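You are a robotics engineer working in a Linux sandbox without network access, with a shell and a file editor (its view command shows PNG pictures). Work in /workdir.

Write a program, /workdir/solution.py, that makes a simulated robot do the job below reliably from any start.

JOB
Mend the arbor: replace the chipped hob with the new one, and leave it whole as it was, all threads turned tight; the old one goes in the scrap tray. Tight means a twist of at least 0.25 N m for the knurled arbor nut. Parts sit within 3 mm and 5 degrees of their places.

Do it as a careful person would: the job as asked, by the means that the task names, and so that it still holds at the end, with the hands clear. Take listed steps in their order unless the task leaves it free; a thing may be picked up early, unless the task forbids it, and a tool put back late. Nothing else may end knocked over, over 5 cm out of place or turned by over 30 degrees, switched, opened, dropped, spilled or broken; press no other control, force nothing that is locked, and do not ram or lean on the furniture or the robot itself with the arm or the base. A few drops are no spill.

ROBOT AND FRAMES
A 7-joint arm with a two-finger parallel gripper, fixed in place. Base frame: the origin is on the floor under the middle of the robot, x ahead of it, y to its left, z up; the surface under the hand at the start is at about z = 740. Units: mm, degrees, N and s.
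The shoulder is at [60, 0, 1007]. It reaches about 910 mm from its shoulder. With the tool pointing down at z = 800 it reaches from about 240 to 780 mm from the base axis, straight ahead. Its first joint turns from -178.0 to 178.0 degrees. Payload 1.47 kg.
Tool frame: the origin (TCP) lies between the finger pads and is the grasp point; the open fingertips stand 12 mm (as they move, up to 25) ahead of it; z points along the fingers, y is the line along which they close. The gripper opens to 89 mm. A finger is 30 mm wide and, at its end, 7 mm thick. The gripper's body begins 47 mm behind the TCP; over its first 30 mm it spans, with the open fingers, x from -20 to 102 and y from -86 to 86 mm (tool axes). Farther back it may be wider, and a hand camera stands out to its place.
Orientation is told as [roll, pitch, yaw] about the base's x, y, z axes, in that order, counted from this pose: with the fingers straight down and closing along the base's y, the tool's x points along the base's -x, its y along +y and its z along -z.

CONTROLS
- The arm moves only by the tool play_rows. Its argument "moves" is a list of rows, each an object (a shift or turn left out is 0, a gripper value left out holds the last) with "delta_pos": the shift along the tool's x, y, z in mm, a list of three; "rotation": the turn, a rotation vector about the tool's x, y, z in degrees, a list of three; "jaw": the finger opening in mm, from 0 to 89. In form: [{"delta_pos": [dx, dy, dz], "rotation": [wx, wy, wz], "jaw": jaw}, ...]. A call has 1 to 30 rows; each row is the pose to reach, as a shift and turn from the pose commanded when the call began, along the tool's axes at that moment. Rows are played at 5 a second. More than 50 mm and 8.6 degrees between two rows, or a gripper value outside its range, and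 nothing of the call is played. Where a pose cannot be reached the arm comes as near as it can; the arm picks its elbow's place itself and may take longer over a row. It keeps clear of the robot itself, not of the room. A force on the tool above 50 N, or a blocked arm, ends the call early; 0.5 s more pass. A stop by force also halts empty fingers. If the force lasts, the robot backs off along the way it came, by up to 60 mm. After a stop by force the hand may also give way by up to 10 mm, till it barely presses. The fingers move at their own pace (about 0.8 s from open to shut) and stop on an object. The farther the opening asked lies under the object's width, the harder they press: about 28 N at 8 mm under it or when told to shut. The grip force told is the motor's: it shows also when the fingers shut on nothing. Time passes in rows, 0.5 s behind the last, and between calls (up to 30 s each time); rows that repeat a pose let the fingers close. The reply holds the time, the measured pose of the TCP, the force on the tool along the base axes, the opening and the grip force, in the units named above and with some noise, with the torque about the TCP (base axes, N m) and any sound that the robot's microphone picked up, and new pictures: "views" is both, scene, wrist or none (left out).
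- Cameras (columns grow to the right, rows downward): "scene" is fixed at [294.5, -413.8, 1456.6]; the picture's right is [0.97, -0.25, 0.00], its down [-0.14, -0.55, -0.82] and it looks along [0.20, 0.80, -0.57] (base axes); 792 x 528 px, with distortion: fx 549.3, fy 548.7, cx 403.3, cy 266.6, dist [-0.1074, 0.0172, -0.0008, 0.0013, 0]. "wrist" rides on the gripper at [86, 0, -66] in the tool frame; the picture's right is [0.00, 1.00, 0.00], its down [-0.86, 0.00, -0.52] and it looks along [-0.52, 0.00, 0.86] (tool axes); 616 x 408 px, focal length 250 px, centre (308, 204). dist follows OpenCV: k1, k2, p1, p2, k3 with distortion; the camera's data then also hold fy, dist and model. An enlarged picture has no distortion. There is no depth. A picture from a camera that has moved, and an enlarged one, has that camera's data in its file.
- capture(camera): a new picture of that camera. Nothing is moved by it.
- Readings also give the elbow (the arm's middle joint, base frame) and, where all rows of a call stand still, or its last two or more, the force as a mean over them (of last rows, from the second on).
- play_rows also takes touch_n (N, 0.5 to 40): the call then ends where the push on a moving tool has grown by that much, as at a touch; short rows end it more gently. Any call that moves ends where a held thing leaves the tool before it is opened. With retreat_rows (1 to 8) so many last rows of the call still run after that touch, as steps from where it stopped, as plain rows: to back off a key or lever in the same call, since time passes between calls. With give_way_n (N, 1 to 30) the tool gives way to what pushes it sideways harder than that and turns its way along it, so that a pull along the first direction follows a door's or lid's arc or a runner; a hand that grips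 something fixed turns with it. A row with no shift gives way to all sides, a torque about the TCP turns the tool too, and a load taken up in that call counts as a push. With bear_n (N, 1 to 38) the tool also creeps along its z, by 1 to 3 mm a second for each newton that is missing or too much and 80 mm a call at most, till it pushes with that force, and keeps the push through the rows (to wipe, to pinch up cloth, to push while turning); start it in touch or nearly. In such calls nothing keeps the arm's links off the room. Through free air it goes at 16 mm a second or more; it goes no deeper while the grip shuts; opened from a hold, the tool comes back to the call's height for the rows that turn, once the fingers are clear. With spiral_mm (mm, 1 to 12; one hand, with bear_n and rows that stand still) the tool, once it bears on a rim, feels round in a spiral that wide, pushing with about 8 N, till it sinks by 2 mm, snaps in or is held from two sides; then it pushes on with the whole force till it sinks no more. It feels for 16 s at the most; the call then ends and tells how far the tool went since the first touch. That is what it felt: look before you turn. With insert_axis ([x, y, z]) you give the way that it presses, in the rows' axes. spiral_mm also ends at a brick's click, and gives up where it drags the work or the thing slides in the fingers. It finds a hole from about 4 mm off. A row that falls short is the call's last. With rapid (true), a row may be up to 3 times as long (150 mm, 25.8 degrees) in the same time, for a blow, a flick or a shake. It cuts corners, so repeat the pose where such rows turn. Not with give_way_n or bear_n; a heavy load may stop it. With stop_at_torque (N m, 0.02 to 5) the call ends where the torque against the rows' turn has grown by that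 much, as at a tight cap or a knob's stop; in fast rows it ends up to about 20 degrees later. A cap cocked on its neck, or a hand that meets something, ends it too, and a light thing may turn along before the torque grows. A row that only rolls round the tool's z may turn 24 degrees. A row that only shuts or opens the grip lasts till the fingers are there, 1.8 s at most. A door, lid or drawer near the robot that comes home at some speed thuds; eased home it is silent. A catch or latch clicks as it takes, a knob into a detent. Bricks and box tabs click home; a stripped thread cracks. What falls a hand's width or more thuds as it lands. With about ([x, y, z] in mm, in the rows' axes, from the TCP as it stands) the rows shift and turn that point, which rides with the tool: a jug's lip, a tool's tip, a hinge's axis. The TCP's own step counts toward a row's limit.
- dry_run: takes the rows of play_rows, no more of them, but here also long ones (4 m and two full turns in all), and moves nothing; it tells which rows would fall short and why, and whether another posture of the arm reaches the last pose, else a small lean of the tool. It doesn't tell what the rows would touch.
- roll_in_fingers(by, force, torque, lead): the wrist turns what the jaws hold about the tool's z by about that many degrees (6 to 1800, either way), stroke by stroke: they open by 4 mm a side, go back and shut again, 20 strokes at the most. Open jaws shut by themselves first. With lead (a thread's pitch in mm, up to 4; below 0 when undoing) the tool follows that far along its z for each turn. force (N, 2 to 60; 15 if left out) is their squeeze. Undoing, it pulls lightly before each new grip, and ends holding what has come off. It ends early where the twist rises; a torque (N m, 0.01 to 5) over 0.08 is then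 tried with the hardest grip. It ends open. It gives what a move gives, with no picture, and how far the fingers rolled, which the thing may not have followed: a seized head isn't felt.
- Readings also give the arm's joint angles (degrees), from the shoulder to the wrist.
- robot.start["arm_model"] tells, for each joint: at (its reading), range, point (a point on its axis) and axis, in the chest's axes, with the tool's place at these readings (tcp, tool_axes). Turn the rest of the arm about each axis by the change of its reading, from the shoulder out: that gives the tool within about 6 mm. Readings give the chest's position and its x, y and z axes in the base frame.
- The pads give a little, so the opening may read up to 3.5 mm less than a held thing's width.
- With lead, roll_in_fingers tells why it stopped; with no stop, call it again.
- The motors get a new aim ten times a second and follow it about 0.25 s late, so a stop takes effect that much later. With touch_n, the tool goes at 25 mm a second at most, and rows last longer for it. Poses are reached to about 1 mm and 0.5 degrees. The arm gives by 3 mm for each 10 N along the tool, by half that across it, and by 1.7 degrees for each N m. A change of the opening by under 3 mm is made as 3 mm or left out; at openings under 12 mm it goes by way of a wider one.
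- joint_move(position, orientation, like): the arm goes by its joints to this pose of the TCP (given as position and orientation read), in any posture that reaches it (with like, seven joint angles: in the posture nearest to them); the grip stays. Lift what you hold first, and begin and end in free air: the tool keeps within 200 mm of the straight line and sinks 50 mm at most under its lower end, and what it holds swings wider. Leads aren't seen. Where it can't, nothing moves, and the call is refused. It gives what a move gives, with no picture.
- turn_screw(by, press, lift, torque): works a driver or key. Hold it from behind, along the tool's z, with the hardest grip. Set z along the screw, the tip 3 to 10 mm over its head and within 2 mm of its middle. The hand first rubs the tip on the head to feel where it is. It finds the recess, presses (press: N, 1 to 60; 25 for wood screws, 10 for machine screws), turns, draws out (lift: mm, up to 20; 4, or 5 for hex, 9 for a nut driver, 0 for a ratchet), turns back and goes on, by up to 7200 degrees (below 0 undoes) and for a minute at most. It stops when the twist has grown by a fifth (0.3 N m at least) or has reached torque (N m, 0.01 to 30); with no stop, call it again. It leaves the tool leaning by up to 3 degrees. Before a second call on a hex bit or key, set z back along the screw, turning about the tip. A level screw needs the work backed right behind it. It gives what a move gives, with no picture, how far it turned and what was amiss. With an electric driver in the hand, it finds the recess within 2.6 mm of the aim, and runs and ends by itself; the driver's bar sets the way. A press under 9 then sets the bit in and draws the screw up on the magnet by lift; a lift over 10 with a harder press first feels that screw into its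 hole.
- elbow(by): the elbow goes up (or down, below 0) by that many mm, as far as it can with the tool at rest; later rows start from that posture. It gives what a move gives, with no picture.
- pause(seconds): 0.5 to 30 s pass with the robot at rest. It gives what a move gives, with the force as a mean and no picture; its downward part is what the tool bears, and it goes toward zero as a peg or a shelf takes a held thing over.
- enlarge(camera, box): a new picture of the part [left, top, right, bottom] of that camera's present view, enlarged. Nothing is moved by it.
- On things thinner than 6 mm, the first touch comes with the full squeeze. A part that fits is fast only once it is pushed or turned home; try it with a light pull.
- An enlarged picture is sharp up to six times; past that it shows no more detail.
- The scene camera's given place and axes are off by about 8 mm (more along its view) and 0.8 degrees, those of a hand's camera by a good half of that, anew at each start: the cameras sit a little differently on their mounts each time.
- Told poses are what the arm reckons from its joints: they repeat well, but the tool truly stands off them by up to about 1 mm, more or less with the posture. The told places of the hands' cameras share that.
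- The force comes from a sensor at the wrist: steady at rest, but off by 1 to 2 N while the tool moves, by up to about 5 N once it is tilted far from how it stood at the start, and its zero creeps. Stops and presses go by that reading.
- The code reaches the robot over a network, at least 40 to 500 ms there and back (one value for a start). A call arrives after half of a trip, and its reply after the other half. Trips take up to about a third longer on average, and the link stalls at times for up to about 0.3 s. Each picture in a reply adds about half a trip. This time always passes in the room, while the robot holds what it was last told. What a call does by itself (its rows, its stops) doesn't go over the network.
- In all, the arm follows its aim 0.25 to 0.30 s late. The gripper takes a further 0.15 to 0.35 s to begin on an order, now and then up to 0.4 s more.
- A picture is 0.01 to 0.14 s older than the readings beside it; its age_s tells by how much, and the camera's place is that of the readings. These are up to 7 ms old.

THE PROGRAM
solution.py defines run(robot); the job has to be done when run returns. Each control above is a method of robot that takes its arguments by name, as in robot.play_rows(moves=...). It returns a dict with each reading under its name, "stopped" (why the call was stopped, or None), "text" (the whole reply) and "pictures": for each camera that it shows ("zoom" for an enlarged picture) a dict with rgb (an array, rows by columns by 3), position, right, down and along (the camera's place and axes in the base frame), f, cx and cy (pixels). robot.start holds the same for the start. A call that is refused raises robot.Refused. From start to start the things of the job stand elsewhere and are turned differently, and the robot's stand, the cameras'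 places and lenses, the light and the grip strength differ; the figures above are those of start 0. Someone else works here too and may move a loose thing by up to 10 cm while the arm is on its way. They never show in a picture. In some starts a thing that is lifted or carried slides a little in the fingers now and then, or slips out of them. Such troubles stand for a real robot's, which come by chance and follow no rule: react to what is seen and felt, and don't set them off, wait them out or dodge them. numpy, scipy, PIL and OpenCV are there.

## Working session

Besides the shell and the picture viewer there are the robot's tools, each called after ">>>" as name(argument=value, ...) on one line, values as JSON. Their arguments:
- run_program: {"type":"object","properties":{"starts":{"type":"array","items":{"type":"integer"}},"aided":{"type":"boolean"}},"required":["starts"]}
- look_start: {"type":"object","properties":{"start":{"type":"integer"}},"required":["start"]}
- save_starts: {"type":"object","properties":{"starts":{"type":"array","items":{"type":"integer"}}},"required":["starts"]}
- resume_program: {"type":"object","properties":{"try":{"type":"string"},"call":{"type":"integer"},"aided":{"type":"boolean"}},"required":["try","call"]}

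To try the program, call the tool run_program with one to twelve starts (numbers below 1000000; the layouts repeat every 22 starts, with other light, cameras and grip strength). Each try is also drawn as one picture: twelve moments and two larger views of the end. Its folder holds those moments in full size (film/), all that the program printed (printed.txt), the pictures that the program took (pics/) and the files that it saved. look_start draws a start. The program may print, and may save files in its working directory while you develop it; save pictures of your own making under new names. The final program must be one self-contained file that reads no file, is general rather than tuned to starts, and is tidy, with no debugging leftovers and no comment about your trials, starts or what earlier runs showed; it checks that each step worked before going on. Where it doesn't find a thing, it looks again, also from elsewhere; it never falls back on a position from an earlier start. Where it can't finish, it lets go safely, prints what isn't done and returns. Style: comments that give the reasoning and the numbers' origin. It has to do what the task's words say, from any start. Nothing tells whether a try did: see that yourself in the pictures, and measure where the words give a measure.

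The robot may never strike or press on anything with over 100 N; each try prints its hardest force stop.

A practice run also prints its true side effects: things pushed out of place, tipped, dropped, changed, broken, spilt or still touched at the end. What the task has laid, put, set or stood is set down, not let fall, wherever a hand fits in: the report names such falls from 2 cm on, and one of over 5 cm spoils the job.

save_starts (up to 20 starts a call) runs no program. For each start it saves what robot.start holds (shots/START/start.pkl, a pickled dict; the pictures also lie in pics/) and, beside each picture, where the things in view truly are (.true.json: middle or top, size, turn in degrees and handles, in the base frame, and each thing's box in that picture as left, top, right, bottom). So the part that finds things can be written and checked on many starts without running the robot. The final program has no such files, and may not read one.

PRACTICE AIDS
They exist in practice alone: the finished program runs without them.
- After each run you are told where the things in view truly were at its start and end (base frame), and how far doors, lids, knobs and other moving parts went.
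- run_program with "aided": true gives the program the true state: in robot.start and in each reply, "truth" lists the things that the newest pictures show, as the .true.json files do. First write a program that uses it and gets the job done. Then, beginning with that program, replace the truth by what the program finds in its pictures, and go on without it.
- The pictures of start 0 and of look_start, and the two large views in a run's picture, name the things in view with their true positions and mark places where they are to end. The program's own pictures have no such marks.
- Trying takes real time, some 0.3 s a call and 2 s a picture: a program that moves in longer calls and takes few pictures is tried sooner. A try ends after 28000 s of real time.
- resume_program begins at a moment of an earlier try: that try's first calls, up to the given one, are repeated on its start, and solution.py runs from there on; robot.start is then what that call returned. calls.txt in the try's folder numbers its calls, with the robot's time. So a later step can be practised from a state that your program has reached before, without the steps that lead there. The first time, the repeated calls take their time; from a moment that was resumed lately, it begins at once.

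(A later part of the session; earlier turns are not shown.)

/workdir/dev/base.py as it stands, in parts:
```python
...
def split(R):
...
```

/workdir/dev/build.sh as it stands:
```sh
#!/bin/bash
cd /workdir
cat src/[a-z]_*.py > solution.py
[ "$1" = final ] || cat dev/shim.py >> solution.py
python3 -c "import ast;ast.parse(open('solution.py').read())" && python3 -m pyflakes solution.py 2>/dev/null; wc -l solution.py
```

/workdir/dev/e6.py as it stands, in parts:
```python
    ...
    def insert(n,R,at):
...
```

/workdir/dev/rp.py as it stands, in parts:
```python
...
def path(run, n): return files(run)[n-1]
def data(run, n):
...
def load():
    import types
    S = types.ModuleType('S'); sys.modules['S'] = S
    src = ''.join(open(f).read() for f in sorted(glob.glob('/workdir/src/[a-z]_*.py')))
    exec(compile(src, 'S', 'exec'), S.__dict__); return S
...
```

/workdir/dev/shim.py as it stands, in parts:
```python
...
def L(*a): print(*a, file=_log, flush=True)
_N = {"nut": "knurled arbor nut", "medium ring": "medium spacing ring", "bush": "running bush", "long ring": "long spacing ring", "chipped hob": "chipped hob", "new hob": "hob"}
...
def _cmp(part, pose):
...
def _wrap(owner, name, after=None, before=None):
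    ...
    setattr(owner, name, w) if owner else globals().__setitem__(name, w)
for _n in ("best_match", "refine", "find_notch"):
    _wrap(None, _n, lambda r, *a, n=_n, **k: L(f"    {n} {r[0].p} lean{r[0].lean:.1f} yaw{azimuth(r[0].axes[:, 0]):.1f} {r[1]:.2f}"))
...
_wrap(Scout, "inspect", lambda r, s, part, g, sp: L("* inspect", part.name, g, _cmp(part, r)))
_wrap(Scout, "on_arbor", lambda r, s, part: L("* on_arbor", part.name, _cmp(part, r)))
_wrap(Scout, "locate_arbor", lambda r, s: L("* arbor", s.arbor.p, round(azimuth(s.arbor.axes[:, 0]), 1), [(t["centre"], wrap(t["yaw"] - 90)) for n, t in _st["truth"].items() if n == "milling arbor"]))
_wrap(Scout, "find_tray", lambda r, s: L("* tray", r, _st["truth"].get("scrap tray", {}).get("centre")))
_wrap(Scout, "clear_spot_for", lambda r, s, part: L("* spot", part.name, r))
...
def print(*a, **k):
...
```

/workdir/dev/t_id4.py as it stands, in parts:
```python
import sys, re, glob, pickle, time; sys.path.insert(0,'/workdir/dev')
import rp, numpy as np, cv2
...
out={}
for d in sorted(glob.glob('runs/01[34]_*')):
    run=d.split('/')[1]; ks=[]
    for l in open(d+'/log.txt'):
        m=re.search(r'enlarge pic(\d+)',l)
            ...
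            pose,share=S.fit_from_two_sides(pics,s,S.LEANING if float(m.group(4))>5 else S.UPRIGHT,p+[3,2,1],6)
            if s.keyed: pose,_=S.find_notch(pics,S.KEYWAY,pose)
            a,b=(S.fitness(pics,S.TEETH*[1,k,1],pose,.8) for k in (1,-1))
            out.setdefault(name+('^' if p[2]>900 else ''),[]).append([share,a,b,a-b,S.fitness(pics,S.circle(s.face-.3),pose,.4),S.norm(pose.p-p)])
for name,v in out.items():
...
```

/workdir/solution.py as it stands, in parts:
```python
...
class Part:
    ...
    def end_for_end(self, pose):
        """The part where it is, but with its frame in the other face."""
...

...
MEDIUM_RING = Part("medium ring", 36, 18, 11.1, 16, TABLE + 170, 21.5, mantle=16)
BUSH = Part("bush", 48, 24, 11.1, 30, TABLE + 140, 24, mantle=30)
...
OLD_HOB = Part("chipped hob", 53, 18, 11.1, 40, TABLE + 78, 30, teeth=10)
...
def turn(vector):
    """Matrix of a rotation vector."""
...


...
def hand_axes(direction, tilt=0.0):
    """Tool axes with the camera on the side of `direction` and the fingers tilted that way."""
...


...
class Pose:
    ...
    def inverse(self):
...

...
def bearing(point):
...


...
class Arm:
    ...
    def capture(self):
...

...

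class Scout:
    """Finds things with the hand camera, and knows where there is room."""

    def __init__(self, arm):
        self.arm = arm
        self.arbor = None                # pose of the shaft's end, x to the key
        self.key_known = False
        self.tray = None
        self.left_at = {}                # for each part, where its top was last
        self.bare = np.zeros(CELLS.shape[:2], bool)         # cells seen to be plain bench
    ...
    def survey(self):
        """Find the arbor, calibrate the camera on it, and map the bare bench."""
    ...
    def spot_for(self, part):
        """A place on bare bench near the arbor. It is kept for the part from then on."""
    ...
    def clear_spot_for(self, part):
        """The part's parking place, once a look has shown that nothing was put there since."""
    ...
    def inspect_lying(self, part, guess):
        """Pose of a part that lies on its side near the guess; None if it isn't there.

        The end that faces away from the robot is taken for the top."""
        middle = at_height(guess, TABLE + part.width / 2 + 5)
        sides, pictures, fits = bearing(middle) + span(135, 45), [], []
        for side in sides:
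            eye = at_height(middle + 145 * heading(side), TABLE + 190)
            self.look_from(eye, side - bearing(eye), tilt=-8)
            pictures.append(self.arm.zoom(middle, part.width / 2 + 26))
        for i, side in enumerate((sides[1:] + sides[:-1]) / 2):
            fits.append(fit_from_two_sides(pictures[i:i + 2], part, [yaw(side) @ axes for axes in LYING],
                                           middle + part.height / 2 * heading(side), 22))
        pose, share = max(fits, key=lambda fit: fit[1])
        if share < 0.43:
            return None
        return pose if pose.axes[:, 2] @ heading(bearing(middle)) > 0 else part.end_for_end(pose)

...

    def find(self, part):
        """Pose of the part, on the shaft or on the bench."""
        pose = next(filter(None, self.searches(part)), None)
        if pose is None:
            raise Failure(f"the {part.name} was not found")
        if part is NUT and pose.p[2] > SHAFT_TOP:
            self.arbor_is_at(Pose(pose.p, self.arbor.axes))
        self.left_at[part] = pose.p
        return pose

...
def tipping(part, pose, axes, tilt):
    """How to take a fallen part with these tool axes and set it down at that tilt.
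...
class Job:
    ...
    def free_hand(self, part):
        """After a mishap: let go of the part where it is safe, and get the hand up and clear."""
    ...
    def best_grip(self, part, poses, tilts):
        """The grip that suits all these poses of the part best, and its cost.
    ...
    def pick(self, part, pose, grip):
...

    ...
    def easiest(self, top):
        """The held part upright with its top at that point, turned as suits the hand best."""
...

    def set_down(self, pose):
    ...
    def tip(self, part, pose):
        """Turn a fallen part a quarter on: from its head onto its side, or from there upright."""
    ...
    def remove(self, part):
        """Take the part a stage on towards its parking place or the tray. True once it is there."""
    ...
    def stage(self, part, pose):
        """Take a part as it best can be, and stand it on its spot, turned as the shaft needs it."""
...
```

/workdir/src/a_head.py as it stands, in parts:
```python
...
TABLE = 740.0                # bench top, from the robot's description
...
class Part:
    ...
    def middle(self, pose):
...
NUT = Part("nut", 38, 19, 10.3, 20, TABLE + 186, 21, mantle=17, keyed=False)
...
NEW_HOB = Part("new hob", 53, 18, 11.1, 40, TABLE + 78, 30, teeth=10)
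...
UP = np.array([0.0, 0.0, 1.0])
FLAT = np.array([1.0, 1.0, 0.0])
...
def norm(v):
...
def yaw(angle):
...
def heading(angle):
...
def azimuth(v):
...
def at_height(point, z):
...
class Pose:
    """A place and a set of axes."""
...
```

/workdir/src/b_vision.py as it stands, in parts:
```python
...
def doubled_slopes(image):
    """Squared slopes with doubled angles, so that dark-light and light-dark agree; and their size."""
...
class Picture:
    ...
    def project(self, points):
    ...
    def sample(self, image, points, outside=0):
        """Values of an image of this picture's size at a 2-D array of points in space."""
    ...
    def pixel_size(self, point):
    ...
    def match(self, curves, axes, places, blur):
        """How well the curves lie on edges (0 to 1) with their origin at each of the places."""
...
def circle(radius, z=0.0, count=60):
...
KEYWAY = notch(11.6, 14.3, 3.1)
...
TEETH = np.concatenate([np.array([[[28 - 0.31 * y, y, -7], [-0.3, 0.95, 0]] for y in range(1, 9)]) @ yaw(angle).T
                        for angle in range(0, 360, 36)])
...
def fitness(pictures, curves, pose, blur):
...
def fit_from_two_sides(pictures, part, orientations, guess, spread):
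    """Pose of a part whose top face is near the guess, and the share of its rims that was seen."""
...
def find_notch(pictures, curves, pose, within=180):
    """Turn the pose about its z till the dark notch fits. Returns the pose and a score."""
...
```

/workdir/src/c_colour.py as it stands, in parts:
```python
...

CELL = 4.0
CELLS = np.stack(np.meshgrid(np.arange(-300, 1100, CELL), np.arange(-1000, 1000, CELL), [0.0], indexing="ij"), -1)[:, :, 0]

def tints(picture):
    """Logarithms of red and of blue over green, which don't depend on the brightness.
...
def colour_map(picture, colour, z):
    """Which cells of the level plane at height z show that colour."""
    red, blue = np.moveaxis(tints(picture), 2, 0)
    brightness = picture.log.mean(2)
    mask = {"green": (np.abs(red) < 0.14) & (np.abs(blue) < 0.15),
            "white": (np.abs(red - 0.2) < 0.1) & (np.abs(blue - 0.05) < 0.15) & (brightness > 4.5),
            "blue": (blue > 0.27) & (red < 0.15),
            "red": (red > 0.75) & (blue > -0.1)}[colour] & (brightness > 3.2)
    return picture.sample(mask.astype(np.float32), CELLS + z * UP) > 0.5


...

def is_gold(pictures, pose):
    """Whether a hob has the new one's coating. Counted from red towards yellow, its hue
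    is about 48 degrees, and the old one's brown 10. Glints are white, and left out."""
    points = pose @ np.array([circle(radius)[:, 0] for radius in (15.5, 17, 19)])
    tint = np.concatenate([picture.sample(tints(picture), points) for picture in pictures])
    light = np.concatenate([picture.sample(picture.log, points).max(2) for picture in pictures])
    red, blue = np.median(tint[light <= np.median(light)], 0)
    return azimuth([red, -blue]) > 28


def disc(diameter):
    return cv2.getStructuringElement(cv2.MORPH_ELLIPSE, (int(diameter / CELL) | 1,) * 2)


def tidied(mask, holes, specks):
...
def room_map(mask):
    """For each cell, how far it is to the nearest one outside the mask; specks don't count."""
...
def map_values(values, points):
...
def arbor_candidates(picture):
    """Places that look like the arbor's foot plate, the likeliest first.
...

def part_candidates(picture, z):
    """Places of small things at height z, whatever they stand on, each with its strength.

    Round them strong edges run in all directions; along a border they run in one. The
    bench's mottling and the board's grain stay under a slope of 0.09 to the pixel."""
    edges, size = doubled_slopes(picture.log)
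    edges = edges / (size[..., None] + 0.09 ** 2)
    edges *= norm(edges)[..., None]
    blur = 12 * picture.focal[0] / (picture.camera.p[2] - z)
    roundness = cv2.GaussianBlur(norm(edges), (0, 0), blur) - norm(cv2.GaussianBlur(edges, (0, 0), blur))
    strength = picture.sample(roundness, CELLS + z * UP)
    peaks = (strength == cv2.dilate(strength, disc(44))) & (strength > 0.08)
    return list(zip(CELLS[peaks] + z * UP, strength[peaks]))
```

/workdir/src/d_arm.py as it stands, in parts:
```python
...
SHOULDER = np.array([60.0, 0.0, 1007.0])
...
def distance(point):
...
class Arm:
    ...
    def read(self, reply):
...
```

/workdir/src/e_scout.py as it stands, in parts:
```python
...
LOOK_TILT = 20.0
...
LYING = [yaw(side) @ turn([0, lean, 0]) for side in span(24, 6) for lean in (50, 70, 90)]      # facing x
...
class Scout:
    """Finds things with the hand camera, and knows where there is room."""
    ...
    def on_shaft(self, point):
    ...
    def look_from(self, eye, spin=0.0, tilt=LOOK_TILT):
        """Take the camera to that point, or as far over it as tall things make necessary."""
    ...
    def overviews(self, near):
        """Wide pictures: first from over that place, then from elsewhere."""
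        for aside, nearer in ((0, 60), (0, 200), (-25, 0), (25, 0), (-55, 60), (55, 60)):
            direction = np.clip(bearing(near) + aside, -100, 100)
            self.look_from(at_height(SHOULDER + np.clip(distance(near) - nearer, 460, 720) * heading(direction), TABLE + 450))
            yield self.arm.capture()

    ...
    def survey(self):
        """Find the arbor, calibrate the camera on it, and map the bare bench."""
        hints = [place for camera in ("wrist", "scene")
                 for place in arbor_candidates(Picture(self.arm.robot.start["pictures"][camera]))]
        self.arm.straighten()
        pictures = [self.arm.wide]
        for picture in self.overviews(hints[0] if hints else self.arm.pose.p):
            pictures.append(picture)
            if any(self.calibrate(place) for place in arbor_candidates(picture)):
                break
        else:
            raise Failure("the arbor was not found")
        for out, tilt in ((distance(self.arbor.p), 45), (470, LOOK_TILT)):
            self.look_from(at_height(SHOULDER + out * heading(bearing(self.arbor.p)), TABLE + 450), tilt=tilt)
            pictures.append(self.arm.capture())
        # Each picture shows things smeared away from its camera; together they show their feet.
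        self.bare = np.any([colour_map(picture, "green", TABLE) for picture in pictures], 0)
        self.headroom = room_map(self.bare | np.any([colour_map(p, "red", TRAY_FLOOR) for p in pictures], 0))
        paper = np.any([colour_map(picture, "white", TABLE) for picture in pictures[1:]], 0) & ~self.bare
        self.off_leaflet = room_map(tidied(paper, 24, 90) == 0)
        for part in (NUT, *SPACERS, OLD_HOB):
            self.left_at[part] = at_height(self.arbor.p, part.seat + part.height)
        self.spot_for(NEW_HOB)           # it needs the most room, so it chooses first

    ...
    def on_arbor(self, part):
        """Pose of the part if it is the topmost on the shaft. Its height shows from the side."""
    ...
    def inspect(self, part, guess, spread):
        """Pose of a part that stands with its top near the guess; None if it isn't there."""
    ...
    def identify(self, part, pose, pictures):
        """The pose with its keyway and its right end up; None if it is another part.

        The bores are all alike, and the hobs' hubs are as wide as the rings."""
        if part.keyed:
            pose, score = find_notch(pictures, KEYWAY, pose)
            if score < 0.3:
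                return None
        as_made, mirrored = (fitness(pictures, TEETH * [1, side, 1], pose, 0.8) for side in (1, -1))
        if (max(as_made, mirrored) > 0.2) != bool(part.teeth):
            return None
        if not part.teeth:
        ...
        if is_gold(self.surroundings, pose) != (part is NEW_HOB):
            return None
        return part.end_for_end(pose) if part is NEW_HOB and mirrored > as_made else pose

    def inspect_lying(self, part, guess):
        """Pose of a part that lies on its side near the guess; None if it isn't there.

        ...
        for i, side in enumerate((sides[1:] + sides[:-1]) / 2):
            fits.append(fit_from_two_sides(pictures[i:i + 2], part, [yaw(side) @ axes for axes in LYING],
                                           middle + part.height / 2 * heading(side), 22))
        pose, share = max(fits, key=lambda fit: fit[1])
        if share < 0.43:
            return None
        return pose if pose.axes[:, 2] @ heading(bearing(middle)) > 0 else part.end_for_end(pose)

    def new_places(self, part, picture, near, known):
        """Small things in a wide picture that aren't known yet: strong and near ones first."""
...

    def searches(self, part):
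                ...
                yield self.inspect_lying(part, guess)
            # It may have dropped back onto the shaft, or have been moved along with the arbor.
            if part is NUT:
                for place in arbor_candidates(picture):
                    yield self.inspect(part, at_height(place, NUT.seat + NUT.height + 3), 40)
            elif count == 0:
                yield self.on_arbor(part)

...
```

View /tmp/m.png

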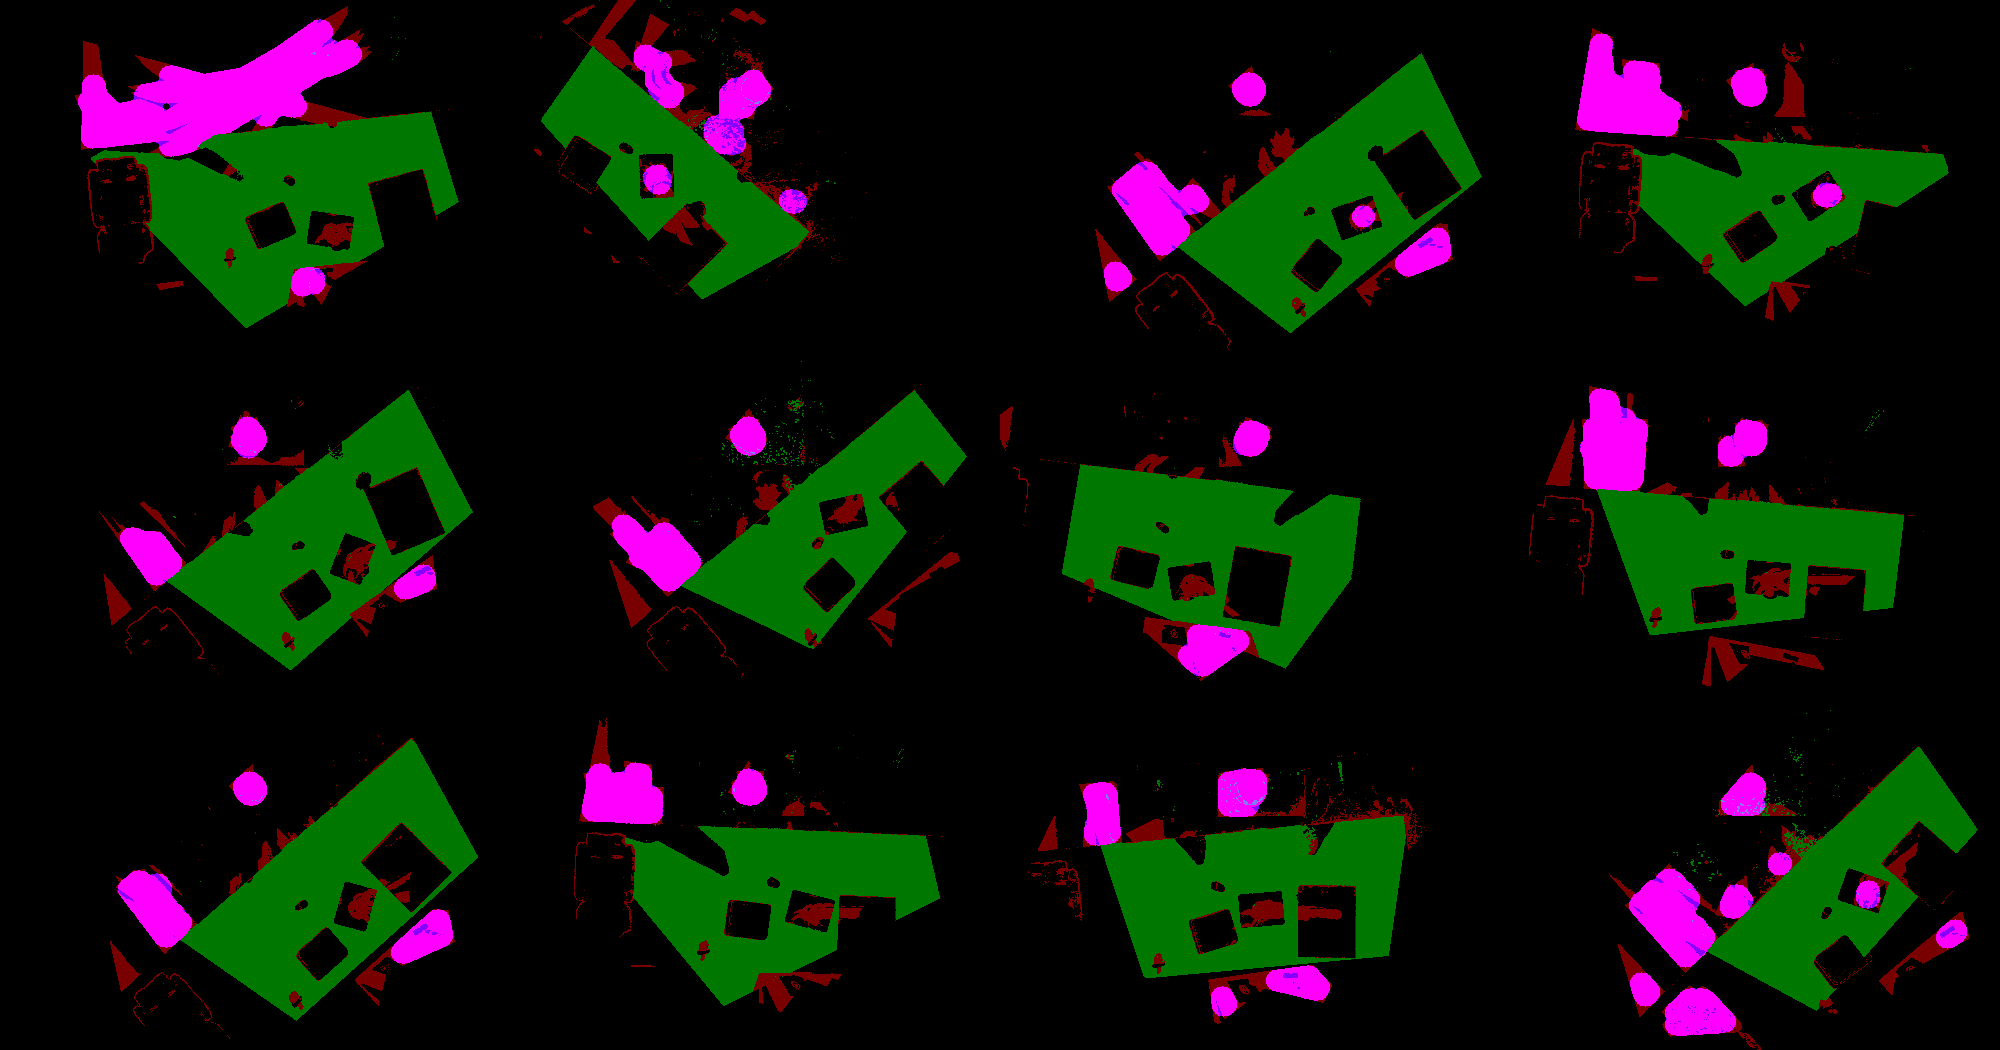

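```bash
cd /workdir; cat > dev/ed.py <<'EOF'
def sub(f, a, b, n=1):
    s=open(f).read(); assert s.count(a)>=1, (f,a); assert n==0 or s.count(a)==n,(f,a,s.count(a)); open(f,'w').write(s.replace(a,b))
def between(f, a, b, new):
    s=open(f).read(); i=s.index(a); j=s.index(b,i) if b else len(s); open(f,'w').write(s[:i]+new+s[j:])
A,B,C,D,E,F=['/workdir/src/'+x+'.py' for x in 'a_head b_vision c_colour d_arm e_scout f_job'.split()]
EOF
cd dev; python3 - <<'EOF'
from ed import *
sub(E,'''        as_made, mirrored = (fitness(pictures, TEETH * [1, side, 1], pose, 0.8) for side in (1, -1))
        if (max(as_made, mirrored) > 0.2) != bool(part.teeth):
''','''        # Teeth fit better than their mirror image by 0.3 or more, and rims fit both alike.
        handed = fitness(pictures, TEETH, pose, 0.8) - fitness(pictures, TEETH * [1, -1, 1], pose, 0.8)
        if (abs(handed) > 0.14) != bool(part.teeth):
''')
sub(E,'part is NEW_HOB and mirrored > as_made','part is NEW_HOB and handed < 0')
sub(E,'''        for out, tilt in ((distance(self.arbor.p), 45), (470, LOOK_TILT)):
''','''        for out, tilt in ((470, LOOK_TILT), (distance(self.arbor.p), 50)):
''')
sub(E,'''        paper = np.any([colour_map(picture, "white", TABLE) for picture in pictures[1:]], 0) & ~self.bare
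        self.off_leaflet = room_map(tidied(paper, 24, 90) == 0)
''','''        paper = colour_map(pictures[-1], "white", TABLE) & (distance(CELLS) > distance(self.arbor.p) + 70)
        self.off_leaflet = room_map(tidied(tidied(paper, 0, 12), 160, 90) == 0)     # drawings and all
''')
EOF
cd ..; sed -i 's/if s.keyed: pose,_=S.find_notch(pics,S.KEYWAY,pose)/pose,ksc=S.find_notch(pics,S.KEYWAY,pose)/; s/S.norm(pose.p-p)\])/ksc])/' dev/t_id4.py; python3 dev/t_id4.py
cat > dev/t_cand.py <<'EOF'
import sys, re, glob, pickle, time, types; sys.path.insert(0,'/workdir/dev')
import rp, numpy as np, cv2
S = rp.load()
P={p.name:p for p in (S.NUT,*S.SPACERS,S.OLD_HOB,S.NEW_HOB)}
np.set_printoptions(precision=0,suppress=True,linewidth=200)
vec=lambda s:np.array([float(x) for x in s.replace(',',' ').split()])
for d in sorted(glob.glob('runs/01[34]_*')):
    run=d.split('/')[1]; sc=S.Scout(None); sc.off_leaflet=np.full(S.CELLS.shape[:2],999.); on=False
    for l in open(d+'/log.txt'):
        m=re.match(r'\* arbor \[(.*?)\]',l)
        if m: sc.arbor=S.Pose(vec(m.group(1)))
        m=re.match(r'\* spot (.*?) \[(.*?)\]',l)
        if m: sc.left_at[P[m.group(1)]]=vec(m.group(2))
        m=re.match(r'\* tray \[(.*?)\]',l)
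        if m: sc.left_at[S.OLD_HOB]=vec(m.group(1))
        if l.startswith('== refit new hob'): on=True
        m=re.search(r'capture pic(\d+)',l)
        if m and on:
            pic=rp.pic(S,run,int(m.group(1))); t=time.time()
            r=sc.new_places(S.NEW_HOB,pic,sc.arbor.p,list(sc.left_at.values())); break
    tr=[x for x in json.load(open(f'shots/{run.split("start")[1]}/pics/000_scene.true.json'))['things'] if x['name']=='hob'][0]['centre'] if (json:=__import__('json')) else 0
    print(run,len(r),np.array([S.norm((x-tr)[:2]) for x in r[:4]]),round(time.time()-t,1))
EOF
python3 dev/t_cand.py
```

```text
nut^ 46 min [ 0.68 -0.   -0.01 -0.06  0.32  0.06] max [0.92 0.13 0.13 0.07 0.52 0.14]
new hob 33 min [ 0.5   0.31 -0.    0.28  0.1   0.51] max [0.95 0.56 0.16 0.5  0.35 0.79]
long ring 15 min [ 0.62 -0.01 -0.01 -0.03  0.64  0.5 ] max [0.86 0.07 0.06 0.02 0.85 0.86]
bush 16 min [ 0.51  0.14  0.15 -0.06  0.58  0.59] max [0.92 0.24 0.29 0.01 0.78 0.84]
medium ring 16 min [ 0.65 -0.03 -0.01 -0.05  0.39  0.48] max [0.93 0.06 0.08 0.04 0.56 0.72]
nut 15 min [ 0.71  0.   -0.01 -0.03  0.33  0.05] max [0.91 0.08 0.08 0.05 0.52 0.12]
013_start0 25 [  9. 358. 508. 380.] 0.1
013_start15 25 [725. 387. 242. 357.] 0.1
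013_start17 26 [341. 464.  14. 408.] 0.0
013_start3 25 [296. 323. 520. 398.] 0.1
013_start6 20 [465.  10. 355. 515.] 0.1
013_start9 29 [383. 352. 477. 613.] 0.1
014_start1 21 [374.  17. 475. 464.] 0.1
014_start10 25 [488.  10.  36. 456.] 0.1
014_start11 23 [  5. 400. 511. 533.] 0.0
014_start12 23 [434.   8. 447. 573.] 0.1
014_start13 21 [ 14. 336. 427. 300.] 0.0
014_start14 20 [378.  10.  23. 394.] 0.1
014_start15 19 [  3. 360. 392. 606.] 0.0
014_start2 23 [ 81. 221. 326. 323.] 0.1
014_start4 23 [354.  19.  26. 482.] 0.0
014_start5 19 [373.   6. 376. 391.] 0.1
014_start7 25 [380.   4.  32. 335.] 0.0
014_start8 28 [  8. 359. 471. 506.] 0.1
```

```bash
cd /workdir; cat > dev/t_cand.py <<'EOF'
import sys, re, glob, pickle, time, types, json; sys.path.insert(0,'/workdir/dev')
import rp, numpy as np, cv2
S = rp.load()
P={p.name:p for p in (S.NUT,*S.SPACERS,S.OLD_HOB,S.NEW_HOB)}
np.set_printoptions(precision=0,suppress=True,linewidth=200)
vec=lambda s:np.array([float(x) for x in s.replace(',',' ').split()])
ims=[]
for d in sorted(glob.glob('runs/01[34]_*')):
    run=d.split('/')[1]; on=False; left=[]
    for l in open(d+'/log.txt'):
        if l.startswith('== refit new hob'): on=True
        m=re.search(r'capture pic(\d+)',l)
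        if m and on: k=int(m.group(1)); pic=rp.pic(S,run,k); break
    im=rp.data(run,k)['rgb'].copy()
    for p,s in S.part_candidates(pic,768):
        if s>.14 and 250<S.distance(p)<800: cv2.putText(im,f'{s*100:.0f}',tuple(np.int32(pic.project(p)+[10,-8])),0,.55,(255,255,0),2)
    ims.append(im[:330])
cv2.imwrite('/tmp/m.png',np.vstack([np.hstack(ims[i:i+3]) for i in (0,3,6,9)])[...,::-1])
EOF
python3 dev/t_cand.py
```

```text
(no output)
```

View /tmp/m.png

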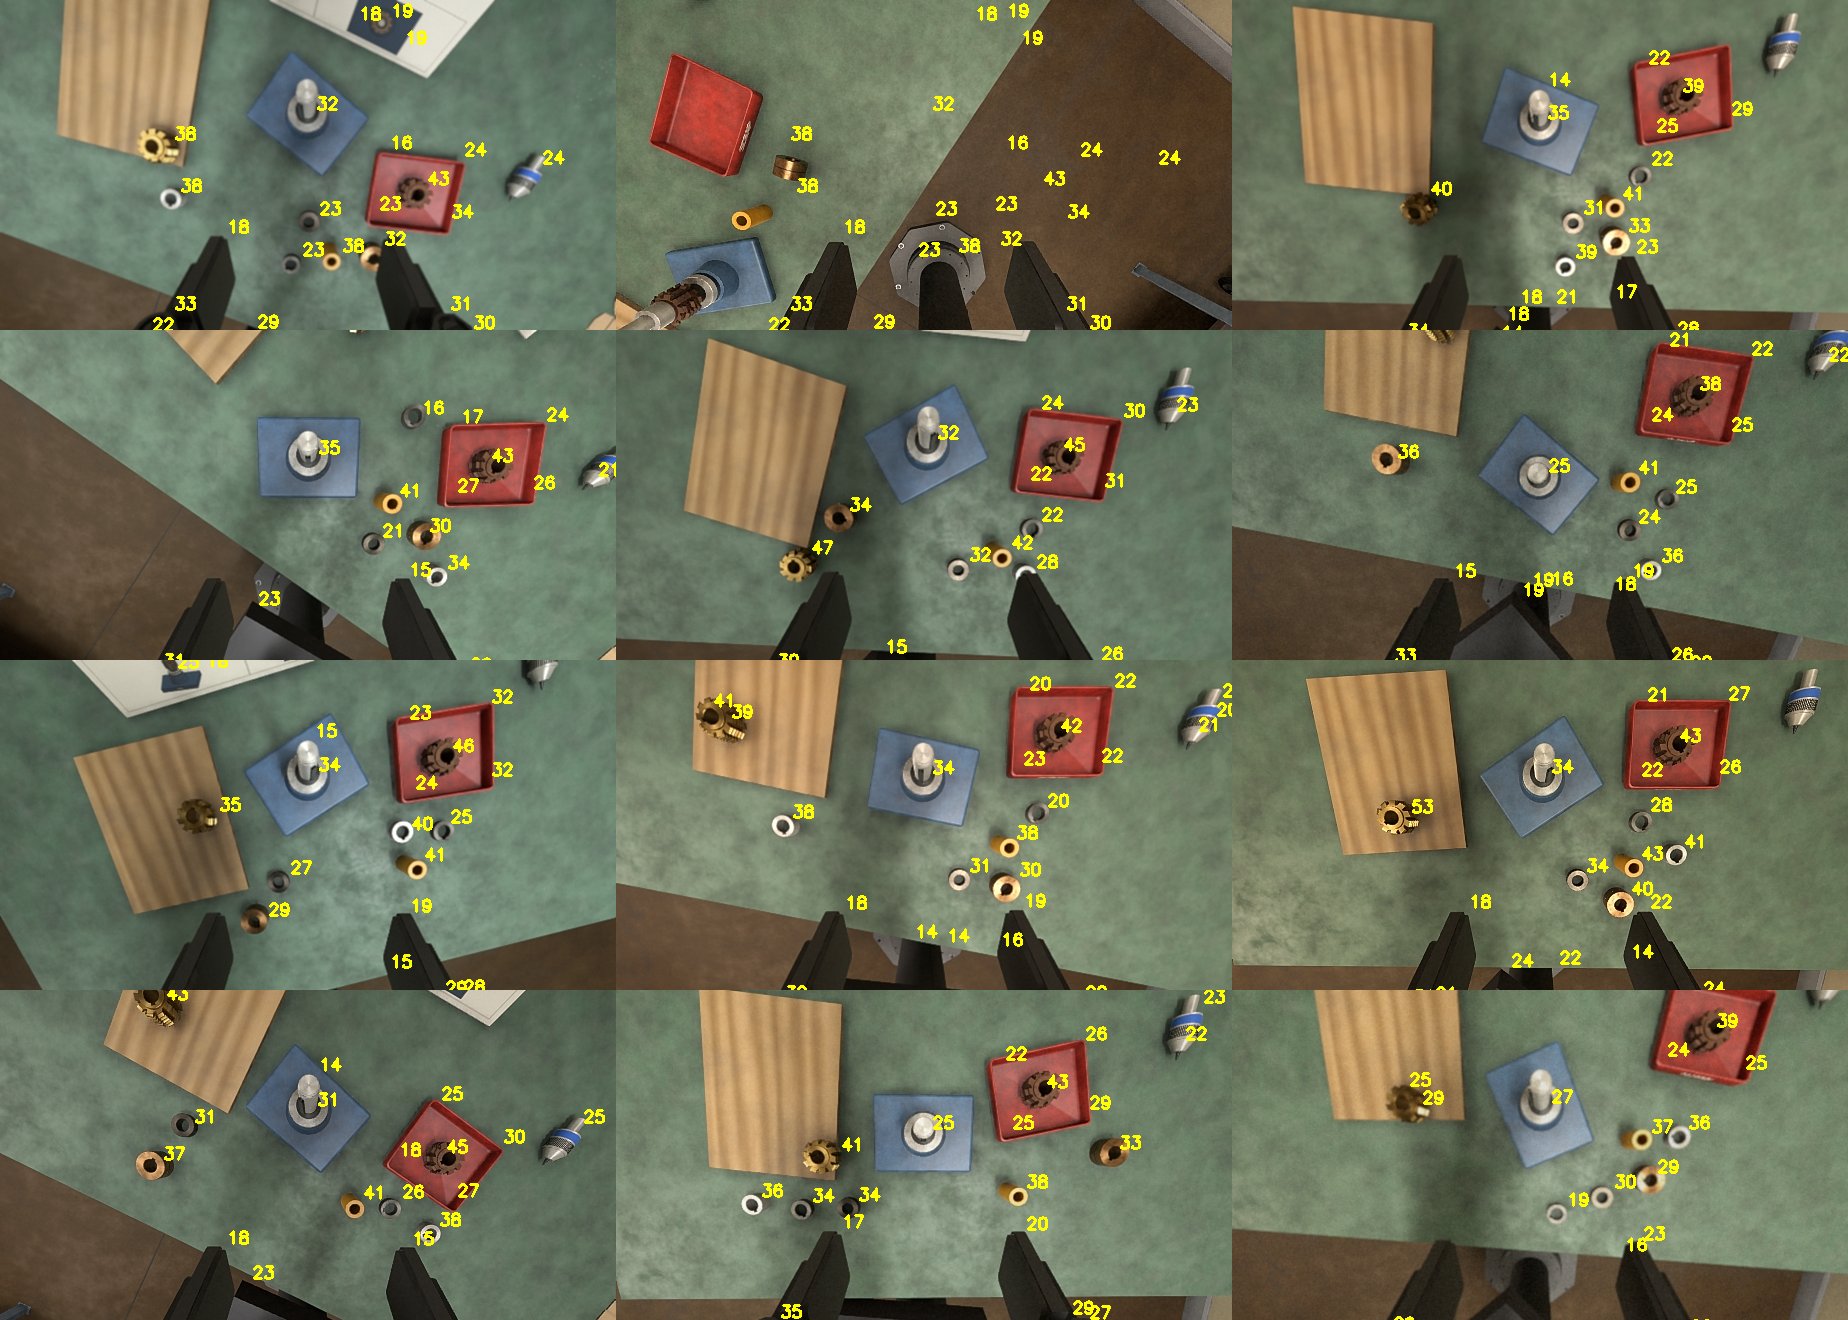

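```bash
cd /workdir/dev; python3 - <<'EOF'
from ed import *
between(C,'def is_gold','def disc','''def is_gold(pictures, pose):
    """Whether a hob has the new one's coating. Counted from red towards yellow, its hue
    is about 48 degrees, and the old one's brown 10. Glints are white, and left out."""
    top = NEW_HOB.middle(pose) + NEW_HOB.height / 2 * UP
    points = top + np.array([circle(radius)[:, 0] for radius in (13, 15, 17)])
    tint = np.concatenate([picture.sample(tints(picture), points) for picture in pictures])
    light = np.concatenate([picture.sample(picture.log, points).max(2) for picture in pictures])
    red, blue = np.median(tint[light <= np.percentile(light, 70)], 0)
    return azimuth([red, -blue]) > 28


''')
sub(C,'''            "blue": (blue''','''            "gold": (blue < -0.2) & (red < 0.75),
            "blue": (blue''')
between(C,'def part_candidates',None,'''def part_candidates(picture, part):
    """Places of things about the part's size, whatever they stand on, each with a rating.

    Round such a thing strong edges run in all directions; along a border they run in one.
    The bench's mottling and the board's grain stay under a slope of 0.09 to the pixel."""
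    z = TABLE + 0.7 * part.height
    edges, size = doubled_slopes(picture.log)
    edges = edges / (size[..., None] + 0.09 ** 2)
    edges *= norm(edges)[..., None]
    edges[FINGERTIP_ROW:] = 0
    blur = part.width / 3 * picture.focal[0] / (picture.camera.p[2] - z)
    roundness = cv2.GaussianBlur(norm(edges), (0, 0), blur) - norm(cv2.GaussianBlur(edges, (0, 0), blur))
    strength = picture.sample(roundness, CELLS + z * UP)
    peaks = (strength == cv2.dilate(strength, disc(1.2 * part.width))) & (strength > 0.08)
    # The tray's corners are as round as a ring, but red.
    fitting = colour_map(picture, "gold", z) if part is NEW_HOB else ~colour_map(picture, "red", z)
    rating = strength * (0.1 + cv2.blur(fitting.astype(np.float32), (9, 9)) ** 2)
    return zip(CELLS[peaks] + z * UP, rating[peaks])


''')
sub(C,'''CELL = 4.0
''','''FINGERTIP_ROW = 232          # from this row down, the hand camera's picture shows the fingers
CELL = 4.0
''')
sub(E,'''        for aside, nearer in ((0, 60), (0, 200), (-25, 0), (25, 0), (-55, 60), (55, 60)):
''','''        for aside, nearer in ((0, 60), (0, -80), (0, 200), (-25, 0), (25, 0), (-55, 60), (55, 60)):
''')
sub(E,'''            self.look_from(at_height(SHOULDER + np.clip(distance(near) - nearer, 460, 720) * heading(direction), TABLE + 450))
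''','''            out = np.clip(distance(near) - nearer, 380, 720)
            self.look_from(at_height(SHOULDER + out * heading(direction), TABLE + 450))
''')
sub(E,'''        if part.keyed:
            pose, score = find_notch(pictures, KEYWAY, pose)
            if score < 0.3:
                return None
        # Teeth''','''        pose, score = find_notch(pictures, KEYWAY, pose)
        if (score > 0.3) != part.keyed:
            return None
        # Teeth''')
sub(E,'''            fits.append(fit_from_two_sides(pictures[i:i + 2], part, [yaw(side) @ axes for axes in LYING],
                                           middle + part.height / 2 * heading(side), 22))
        pose, share = max(fits, key=lambda fit: fit[1])
        if share < 0.43:
            return None
''','''            pair, face = pictures[i:i + 2], middle + part.height / 2 * heading(side)
            fits.append((*fit_from_two_sides(pair, part, [yaw(side) @ axes for axes in LYING], face, 22), pair))
        pose, share, pair = max(fits, key=lambda fit: fit[1])
        if share < 0.43 or not self.identify(part, pose, pair):
            return None
''')
between(E,'    def new_places','            # It may have dropped back','''    def likely_places(self, part, picture, near):
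        """Where a wide picture may show the part's top, as (rating, place)."""
        shaft = picture.project(np.linspace(at_height(self.arbor.p, TABLE + 70), self.arbor.p, 12))
        for place, rating in part_candidates(picture, part):
            off_shaft = norm(shaft - picture.project(place)).min() * picture.pixel_size(place)
            if part in self.left_at:
                # Things are moved by 100 at most, and a fallen part bounces less far. What was
                # not bare bench at the first look is likelier to be something else.
                rating /= 1 + (norm((place - near) * FLAT) / 130) ** 2
                rating /= 3 if map_values(self.headroom, place) < 20 else 1
            if 250 < distance(place) < 800 and off_shaft > 30 and map_values(self.off_leaflet, place) > 15:
                yield rating, at_height(place, TABLE + part.height + 6)

    def searches(self, part):
        """Look for a part in one place after the other, and yield what each look finds."""
        near = self.left_at.get(part, self.arbor.p)
        if part in self.left_at:
            yield self.on_arbor(part) if part.keyed and self.on_shaft(near) else self.inspect(part, near, 12)
        known, places = [place for other, place in self.left_at.items() if other != part], []
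        for count, picture in enumerate(self.overviews(near)):
            places += self.likely_places(part, picture, near)
            for _ in range(min(count, 2)):                  # the first two pictures are pooled
                places = [entry for entry in places if all(norm((entry[1] - p) * FLAT) > 22 for p in known)]
                if places:
                    known.append(max(places, key=lambda entry: entry[0])[1])
                    yield self.inspect(part, known[-1], 26)
                    yield self.inspect_lying(part, known[-1])
''')
sub(E,'''            if part is NUT:
                for place in arbor_candidates(picture):''','''            if count > 0 and part is NUT:
                for place in arbor_candidates(picture):''')
sub(E,'elif count == 0:','elif count == 1:')
EOF
cd ..; cat > dev/t_cand.py <<'EOF'
import sys, re, glob, pickle, time, types, json; sys.path.insert(0,'/workdir/dev')
import rp, numpy as np, cv2
S = rp.load()
P={p.name:p for p in (S.NUT,*S.SPACERS,S.OLD_HOB,S.NEW_HOB)}
np.set_printoptions(precision=0,suppress=True,linewidth=200)
vec=lambda s:np.array([float(x) for x in s.replace(',',' ').split()])
for d in sorted(glob.glob('runs/01[34]_*')):
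    run=d.split('/')[1]; sc=S.Scout(None); sc.off_leaflet=np.full(S.CELLS.shape[:2],999.); on=False; r=[]
    for l in open(d+'/log.txt'):
        m=re.match(r'\* arbor \[(.*?)\]',l)
        if m: sc.arbor=S.Pose(vec(m.group(1)))
        m=re.match(r'\* spot (.*?) \[(.*?)\]',l)
        if m: sc.left_at[P[m.group(1)]]=vec(m.group(2))
        m=re.match(r'\* tray \[(.*?)\]',l)
        if m: sc.left_at[S.OLD_HOB]=vec(m.group(1))
        if l.startswith('== refit new hob'): on=True
        m=re.search(r'capture pic(\d+)',l)
        if m and on:
            pic=rp.pic(S,run,int(m.group(1)))
            r=sorted([e for e in sc.likely_places(S.NEW_HOB,pic,sc.arbor.p) if all(S.norm((e[1]-p)[:2])>22 for p in sc.left_at.values())],key=lambda e:-e[0]); break
    tr=[x for x in json.load(open(f'shots/{run.split("start")[1]}/pics/000_scene.true.json'))['things'] if x['name']=='hob'][0]['centre']
    print(run,len(r),[(int(s*100),int(S.norm((x-tr)[:2]))) for s,x in r[:4]])
EOF
python3 dev/t_cand.py
```

```text
013_start0 9 [(33, 5), (2, 500), (1, 621), (1, 495)]
013_start15 0 []
013_start17 5 [(27, 12), (16, 338), (2, 531), (1, 411)]
013_start3 7 [(21, 296), (2, 322), (2, 393), (1, 331)]
013_start6 7 [(14, 349), (8, 31), (2, 556), (2, 510)]
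013_start9 8 [(19, 383), (2, 21), (1, 462), (1, 353)]
014_start1 8 [(27, 6), (17, 368), (4, 392), (2, 470)]
014_start10 7 [(27, 32), (18, 487), (1, 744), (1, 577)]
014_start11 7 [(39, 3), (19, 399), (2, 533), (1, 505)]
014_start12 8 [(33, 8), (18, 434), (2, 565), (2, 670)]
014_start13 8 [(35, 6), (15, 331), (2, 427), (2, 437)]
014_start14 5 [(21, 4), (9, 375), (3, 465), (1, 399)]
014_start15 4 [(43, 1), (20, 359), (1, 393), (1, 515)]
014_start2 4 [(18, 218), (1, 322), (1, 320), (1, 229)]
014_start4 6 [(29, 13), (15, 354), (2, 477), (2, 487)]
014_start5 5 [(34, 5), (20, 372), (1, 380), (1, 500)]
014_start7 5 [(17, 380), (10, 34), (1, 334), (1, 459)]
014_start8 6 [(21, 4), (2, 502), (2, 463), (2, 622)]
```

```bash
cd /workdir/dev; python3 - <<'EOF'
from ed import *
between(E,'    def searches','    def find(self','''    def searches(self, part):
        """Look for a part in one place after the other, and yield what each look finds."""
        near = self.left_at.get(part, self.arbor.p)
        if part in self.left_at:
            yield self.on_arbor(part) if part.keyed and self.on_shaft(near) else self.inspect(part, near, 12)
        known, places = [place for other, place in self.left_at.items() if other != part], []
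        for count, picture in enumerate(self.overviews(near)):
            places += self.likely_places(part, picture, near)
            if count < 2:                # the first three pictures together cover the work
                continue
            for _ in range(2):
                rough = best_new_place(places, known)
                if rough is None:
                    break
                # Seen at a slant, a thing of unknown height may be 35 from where it seems.
                self.look_from(at_height(rough, TABLE + 320))
                closer = self.likely_places(part, self.arm.capture(), near)
                guess = best_new_place([entry for entry in closer if norm(entry[1] - rough) < 45], known)
                if guess is not None:
                    yield self.inspect(part, guess, 18)
                    yield self.inspect_lying(part, guess)
                known += [rough] if guess is None else [rough, guess]
            # It may have dropped back onto the shaft, or have been moved along with the arbor.
            if part is NUT:
                for place in arbor_candidates(picture):
                    yield self.inspect(part, at_height(place, NUT.seat + NUT.height + 3), 40)
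            elif count == 2:
                yield self.on_arbor(part)

''')
sub(E,'''class Scout:
''','''def best_new_place(rated, known):
    """Of (rating, place) pairs, the best place that isn't one of the known; None if all are."""
    new = [entry for entry in rated if all(norm((entry[1] - place) * FLAT) > 22 for place in known)]
    return max(new, key=lambda entry: entry[0])[1] if new else None


class Scout:
''')
sub(C,"z = TABLE + 0.7 * part.height\n    edges, size","z = TABLE + 0.8 * part.height\n    edges, size")
sub(E,"part.width / 2 + 26))","part.width / 2 + 22))")
sub(E,"LYING], face, 22)","LYING], face, 18)")
# shim
H='/workdir/dev/shim.py'
sub(H,'''_wrap(Scout, "on_arbor"''','''_wrap(Scout, "inspect_lying", lambda r, s, part, g: L("* lying", part.name, g, _cmp(part, r), r and r.axes[:, 2] * 100))
_wrap(Job, "tip", None, lambda s, part, pose: L("!! tip", part.name, round(pose.lean)))
for _n in ("fitness", "is_gold"):
    _wrap(None, _n, lambda r, *a, n=_n: L(f"    {n} {r:.2f}"))
_wrap(Scout, "on_arbor"''')
sub(H,'L("* tray", r,','L("* tray", r.pose.p, r.sides,')
sub(H,'''for _n in ("best_match", "refine", "find_notch"):''','''for _n in ("fit_from_two_sides", "refine", "find_notch"):''')
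EOF
cat > scen1.py <<'EOF'

# ======== dev scenario: lay parts down, look at them, stand them on their heads, look again
def _truth_pose(part, axes):
    c = np.array(_st["truth"][_N[part.name]]["centre"]); return Pose(c + axes[:, 2] * part.height / 2, axes)
def _mend(self):
    arm, scout = self.arm, self.scout
    scout.survey()
    cv2.imwrite("leaflet.png", np.dstack([(scout.off_leaflet == 0) * 255, scout.bare * 120, scout.bare * 0]).astype(np.uint8))
    rng = np.random.default_rng(int(abs(scout.arbor.p[0])))
    for part in (NEW_HOB, NUT, MEDIUM_RING, BUSH):
        try:
            if part is not NEW_HOB:
                while not self.remove(part): pass
            pose = scout.find(part)
            if pose.lean > 5:
                self.stage(part, pose); pose = scout.find(part)
            L("== lay down", part.name)
            self.tip(part, part.end_for_end(pose))
            side = azimuth(arm.aim.axes[:, 0])
            scout.inspect(part, scout.left_at[part], 12)
            pose = _truth_pose(part, yaw(side) @ turn([0, 90, 0]))
            L("* laid", side, _st["truth"][_N[part.name]])
            # carry it by its faces and lay it down turned at random
            flat = replace(part, width=part.height)
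            hand, grip = tipping(flat, pose, hand_axes(side + 90, 0), 0)
            self.pick(flat, hand @ grip.inverse(), grip)
            spot = scout.clear_spot_for(NEW_HOB); spin = rng.uniform(-140, 140)
            self.set_down(Pose(spot + part.height * UP, yaw(bearing(spot) + spin)))
            L("* turned to", azimuth(arm.aim.axes[:, 0]) - 90)
            for _ in range(4):
                pose = scout.find(part)
                if pose.lean < 45: break
                self.tip(part, pose)
            L("== standing", part.name, _st["truth"][_N[part.name]])
            scout.spots.pop(part, None) if part is NEW_HOB else None
            own = scout.spot_for(OLD_HOB if part is NEW_HOB else part)
            if part is NEW_HOB: scout.spots[NEW_HOB] = spot
            self.pick(part, pose, self.best_grip(part, [pose], [0])[0])
            self.set_down(self.easiest(own + part.height * UP))
        except Mishap as m:
            print("mishap", part.name, m); self.free_hand(part)
        except Failure as m:
            print("failure", part.name, m); self.free_hand(part)
Job.mend = _mend
EOF
cd ..; dev/build.sh; cat dev/scen1.py >> solution.py
```

```text
1586 solution.py
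```

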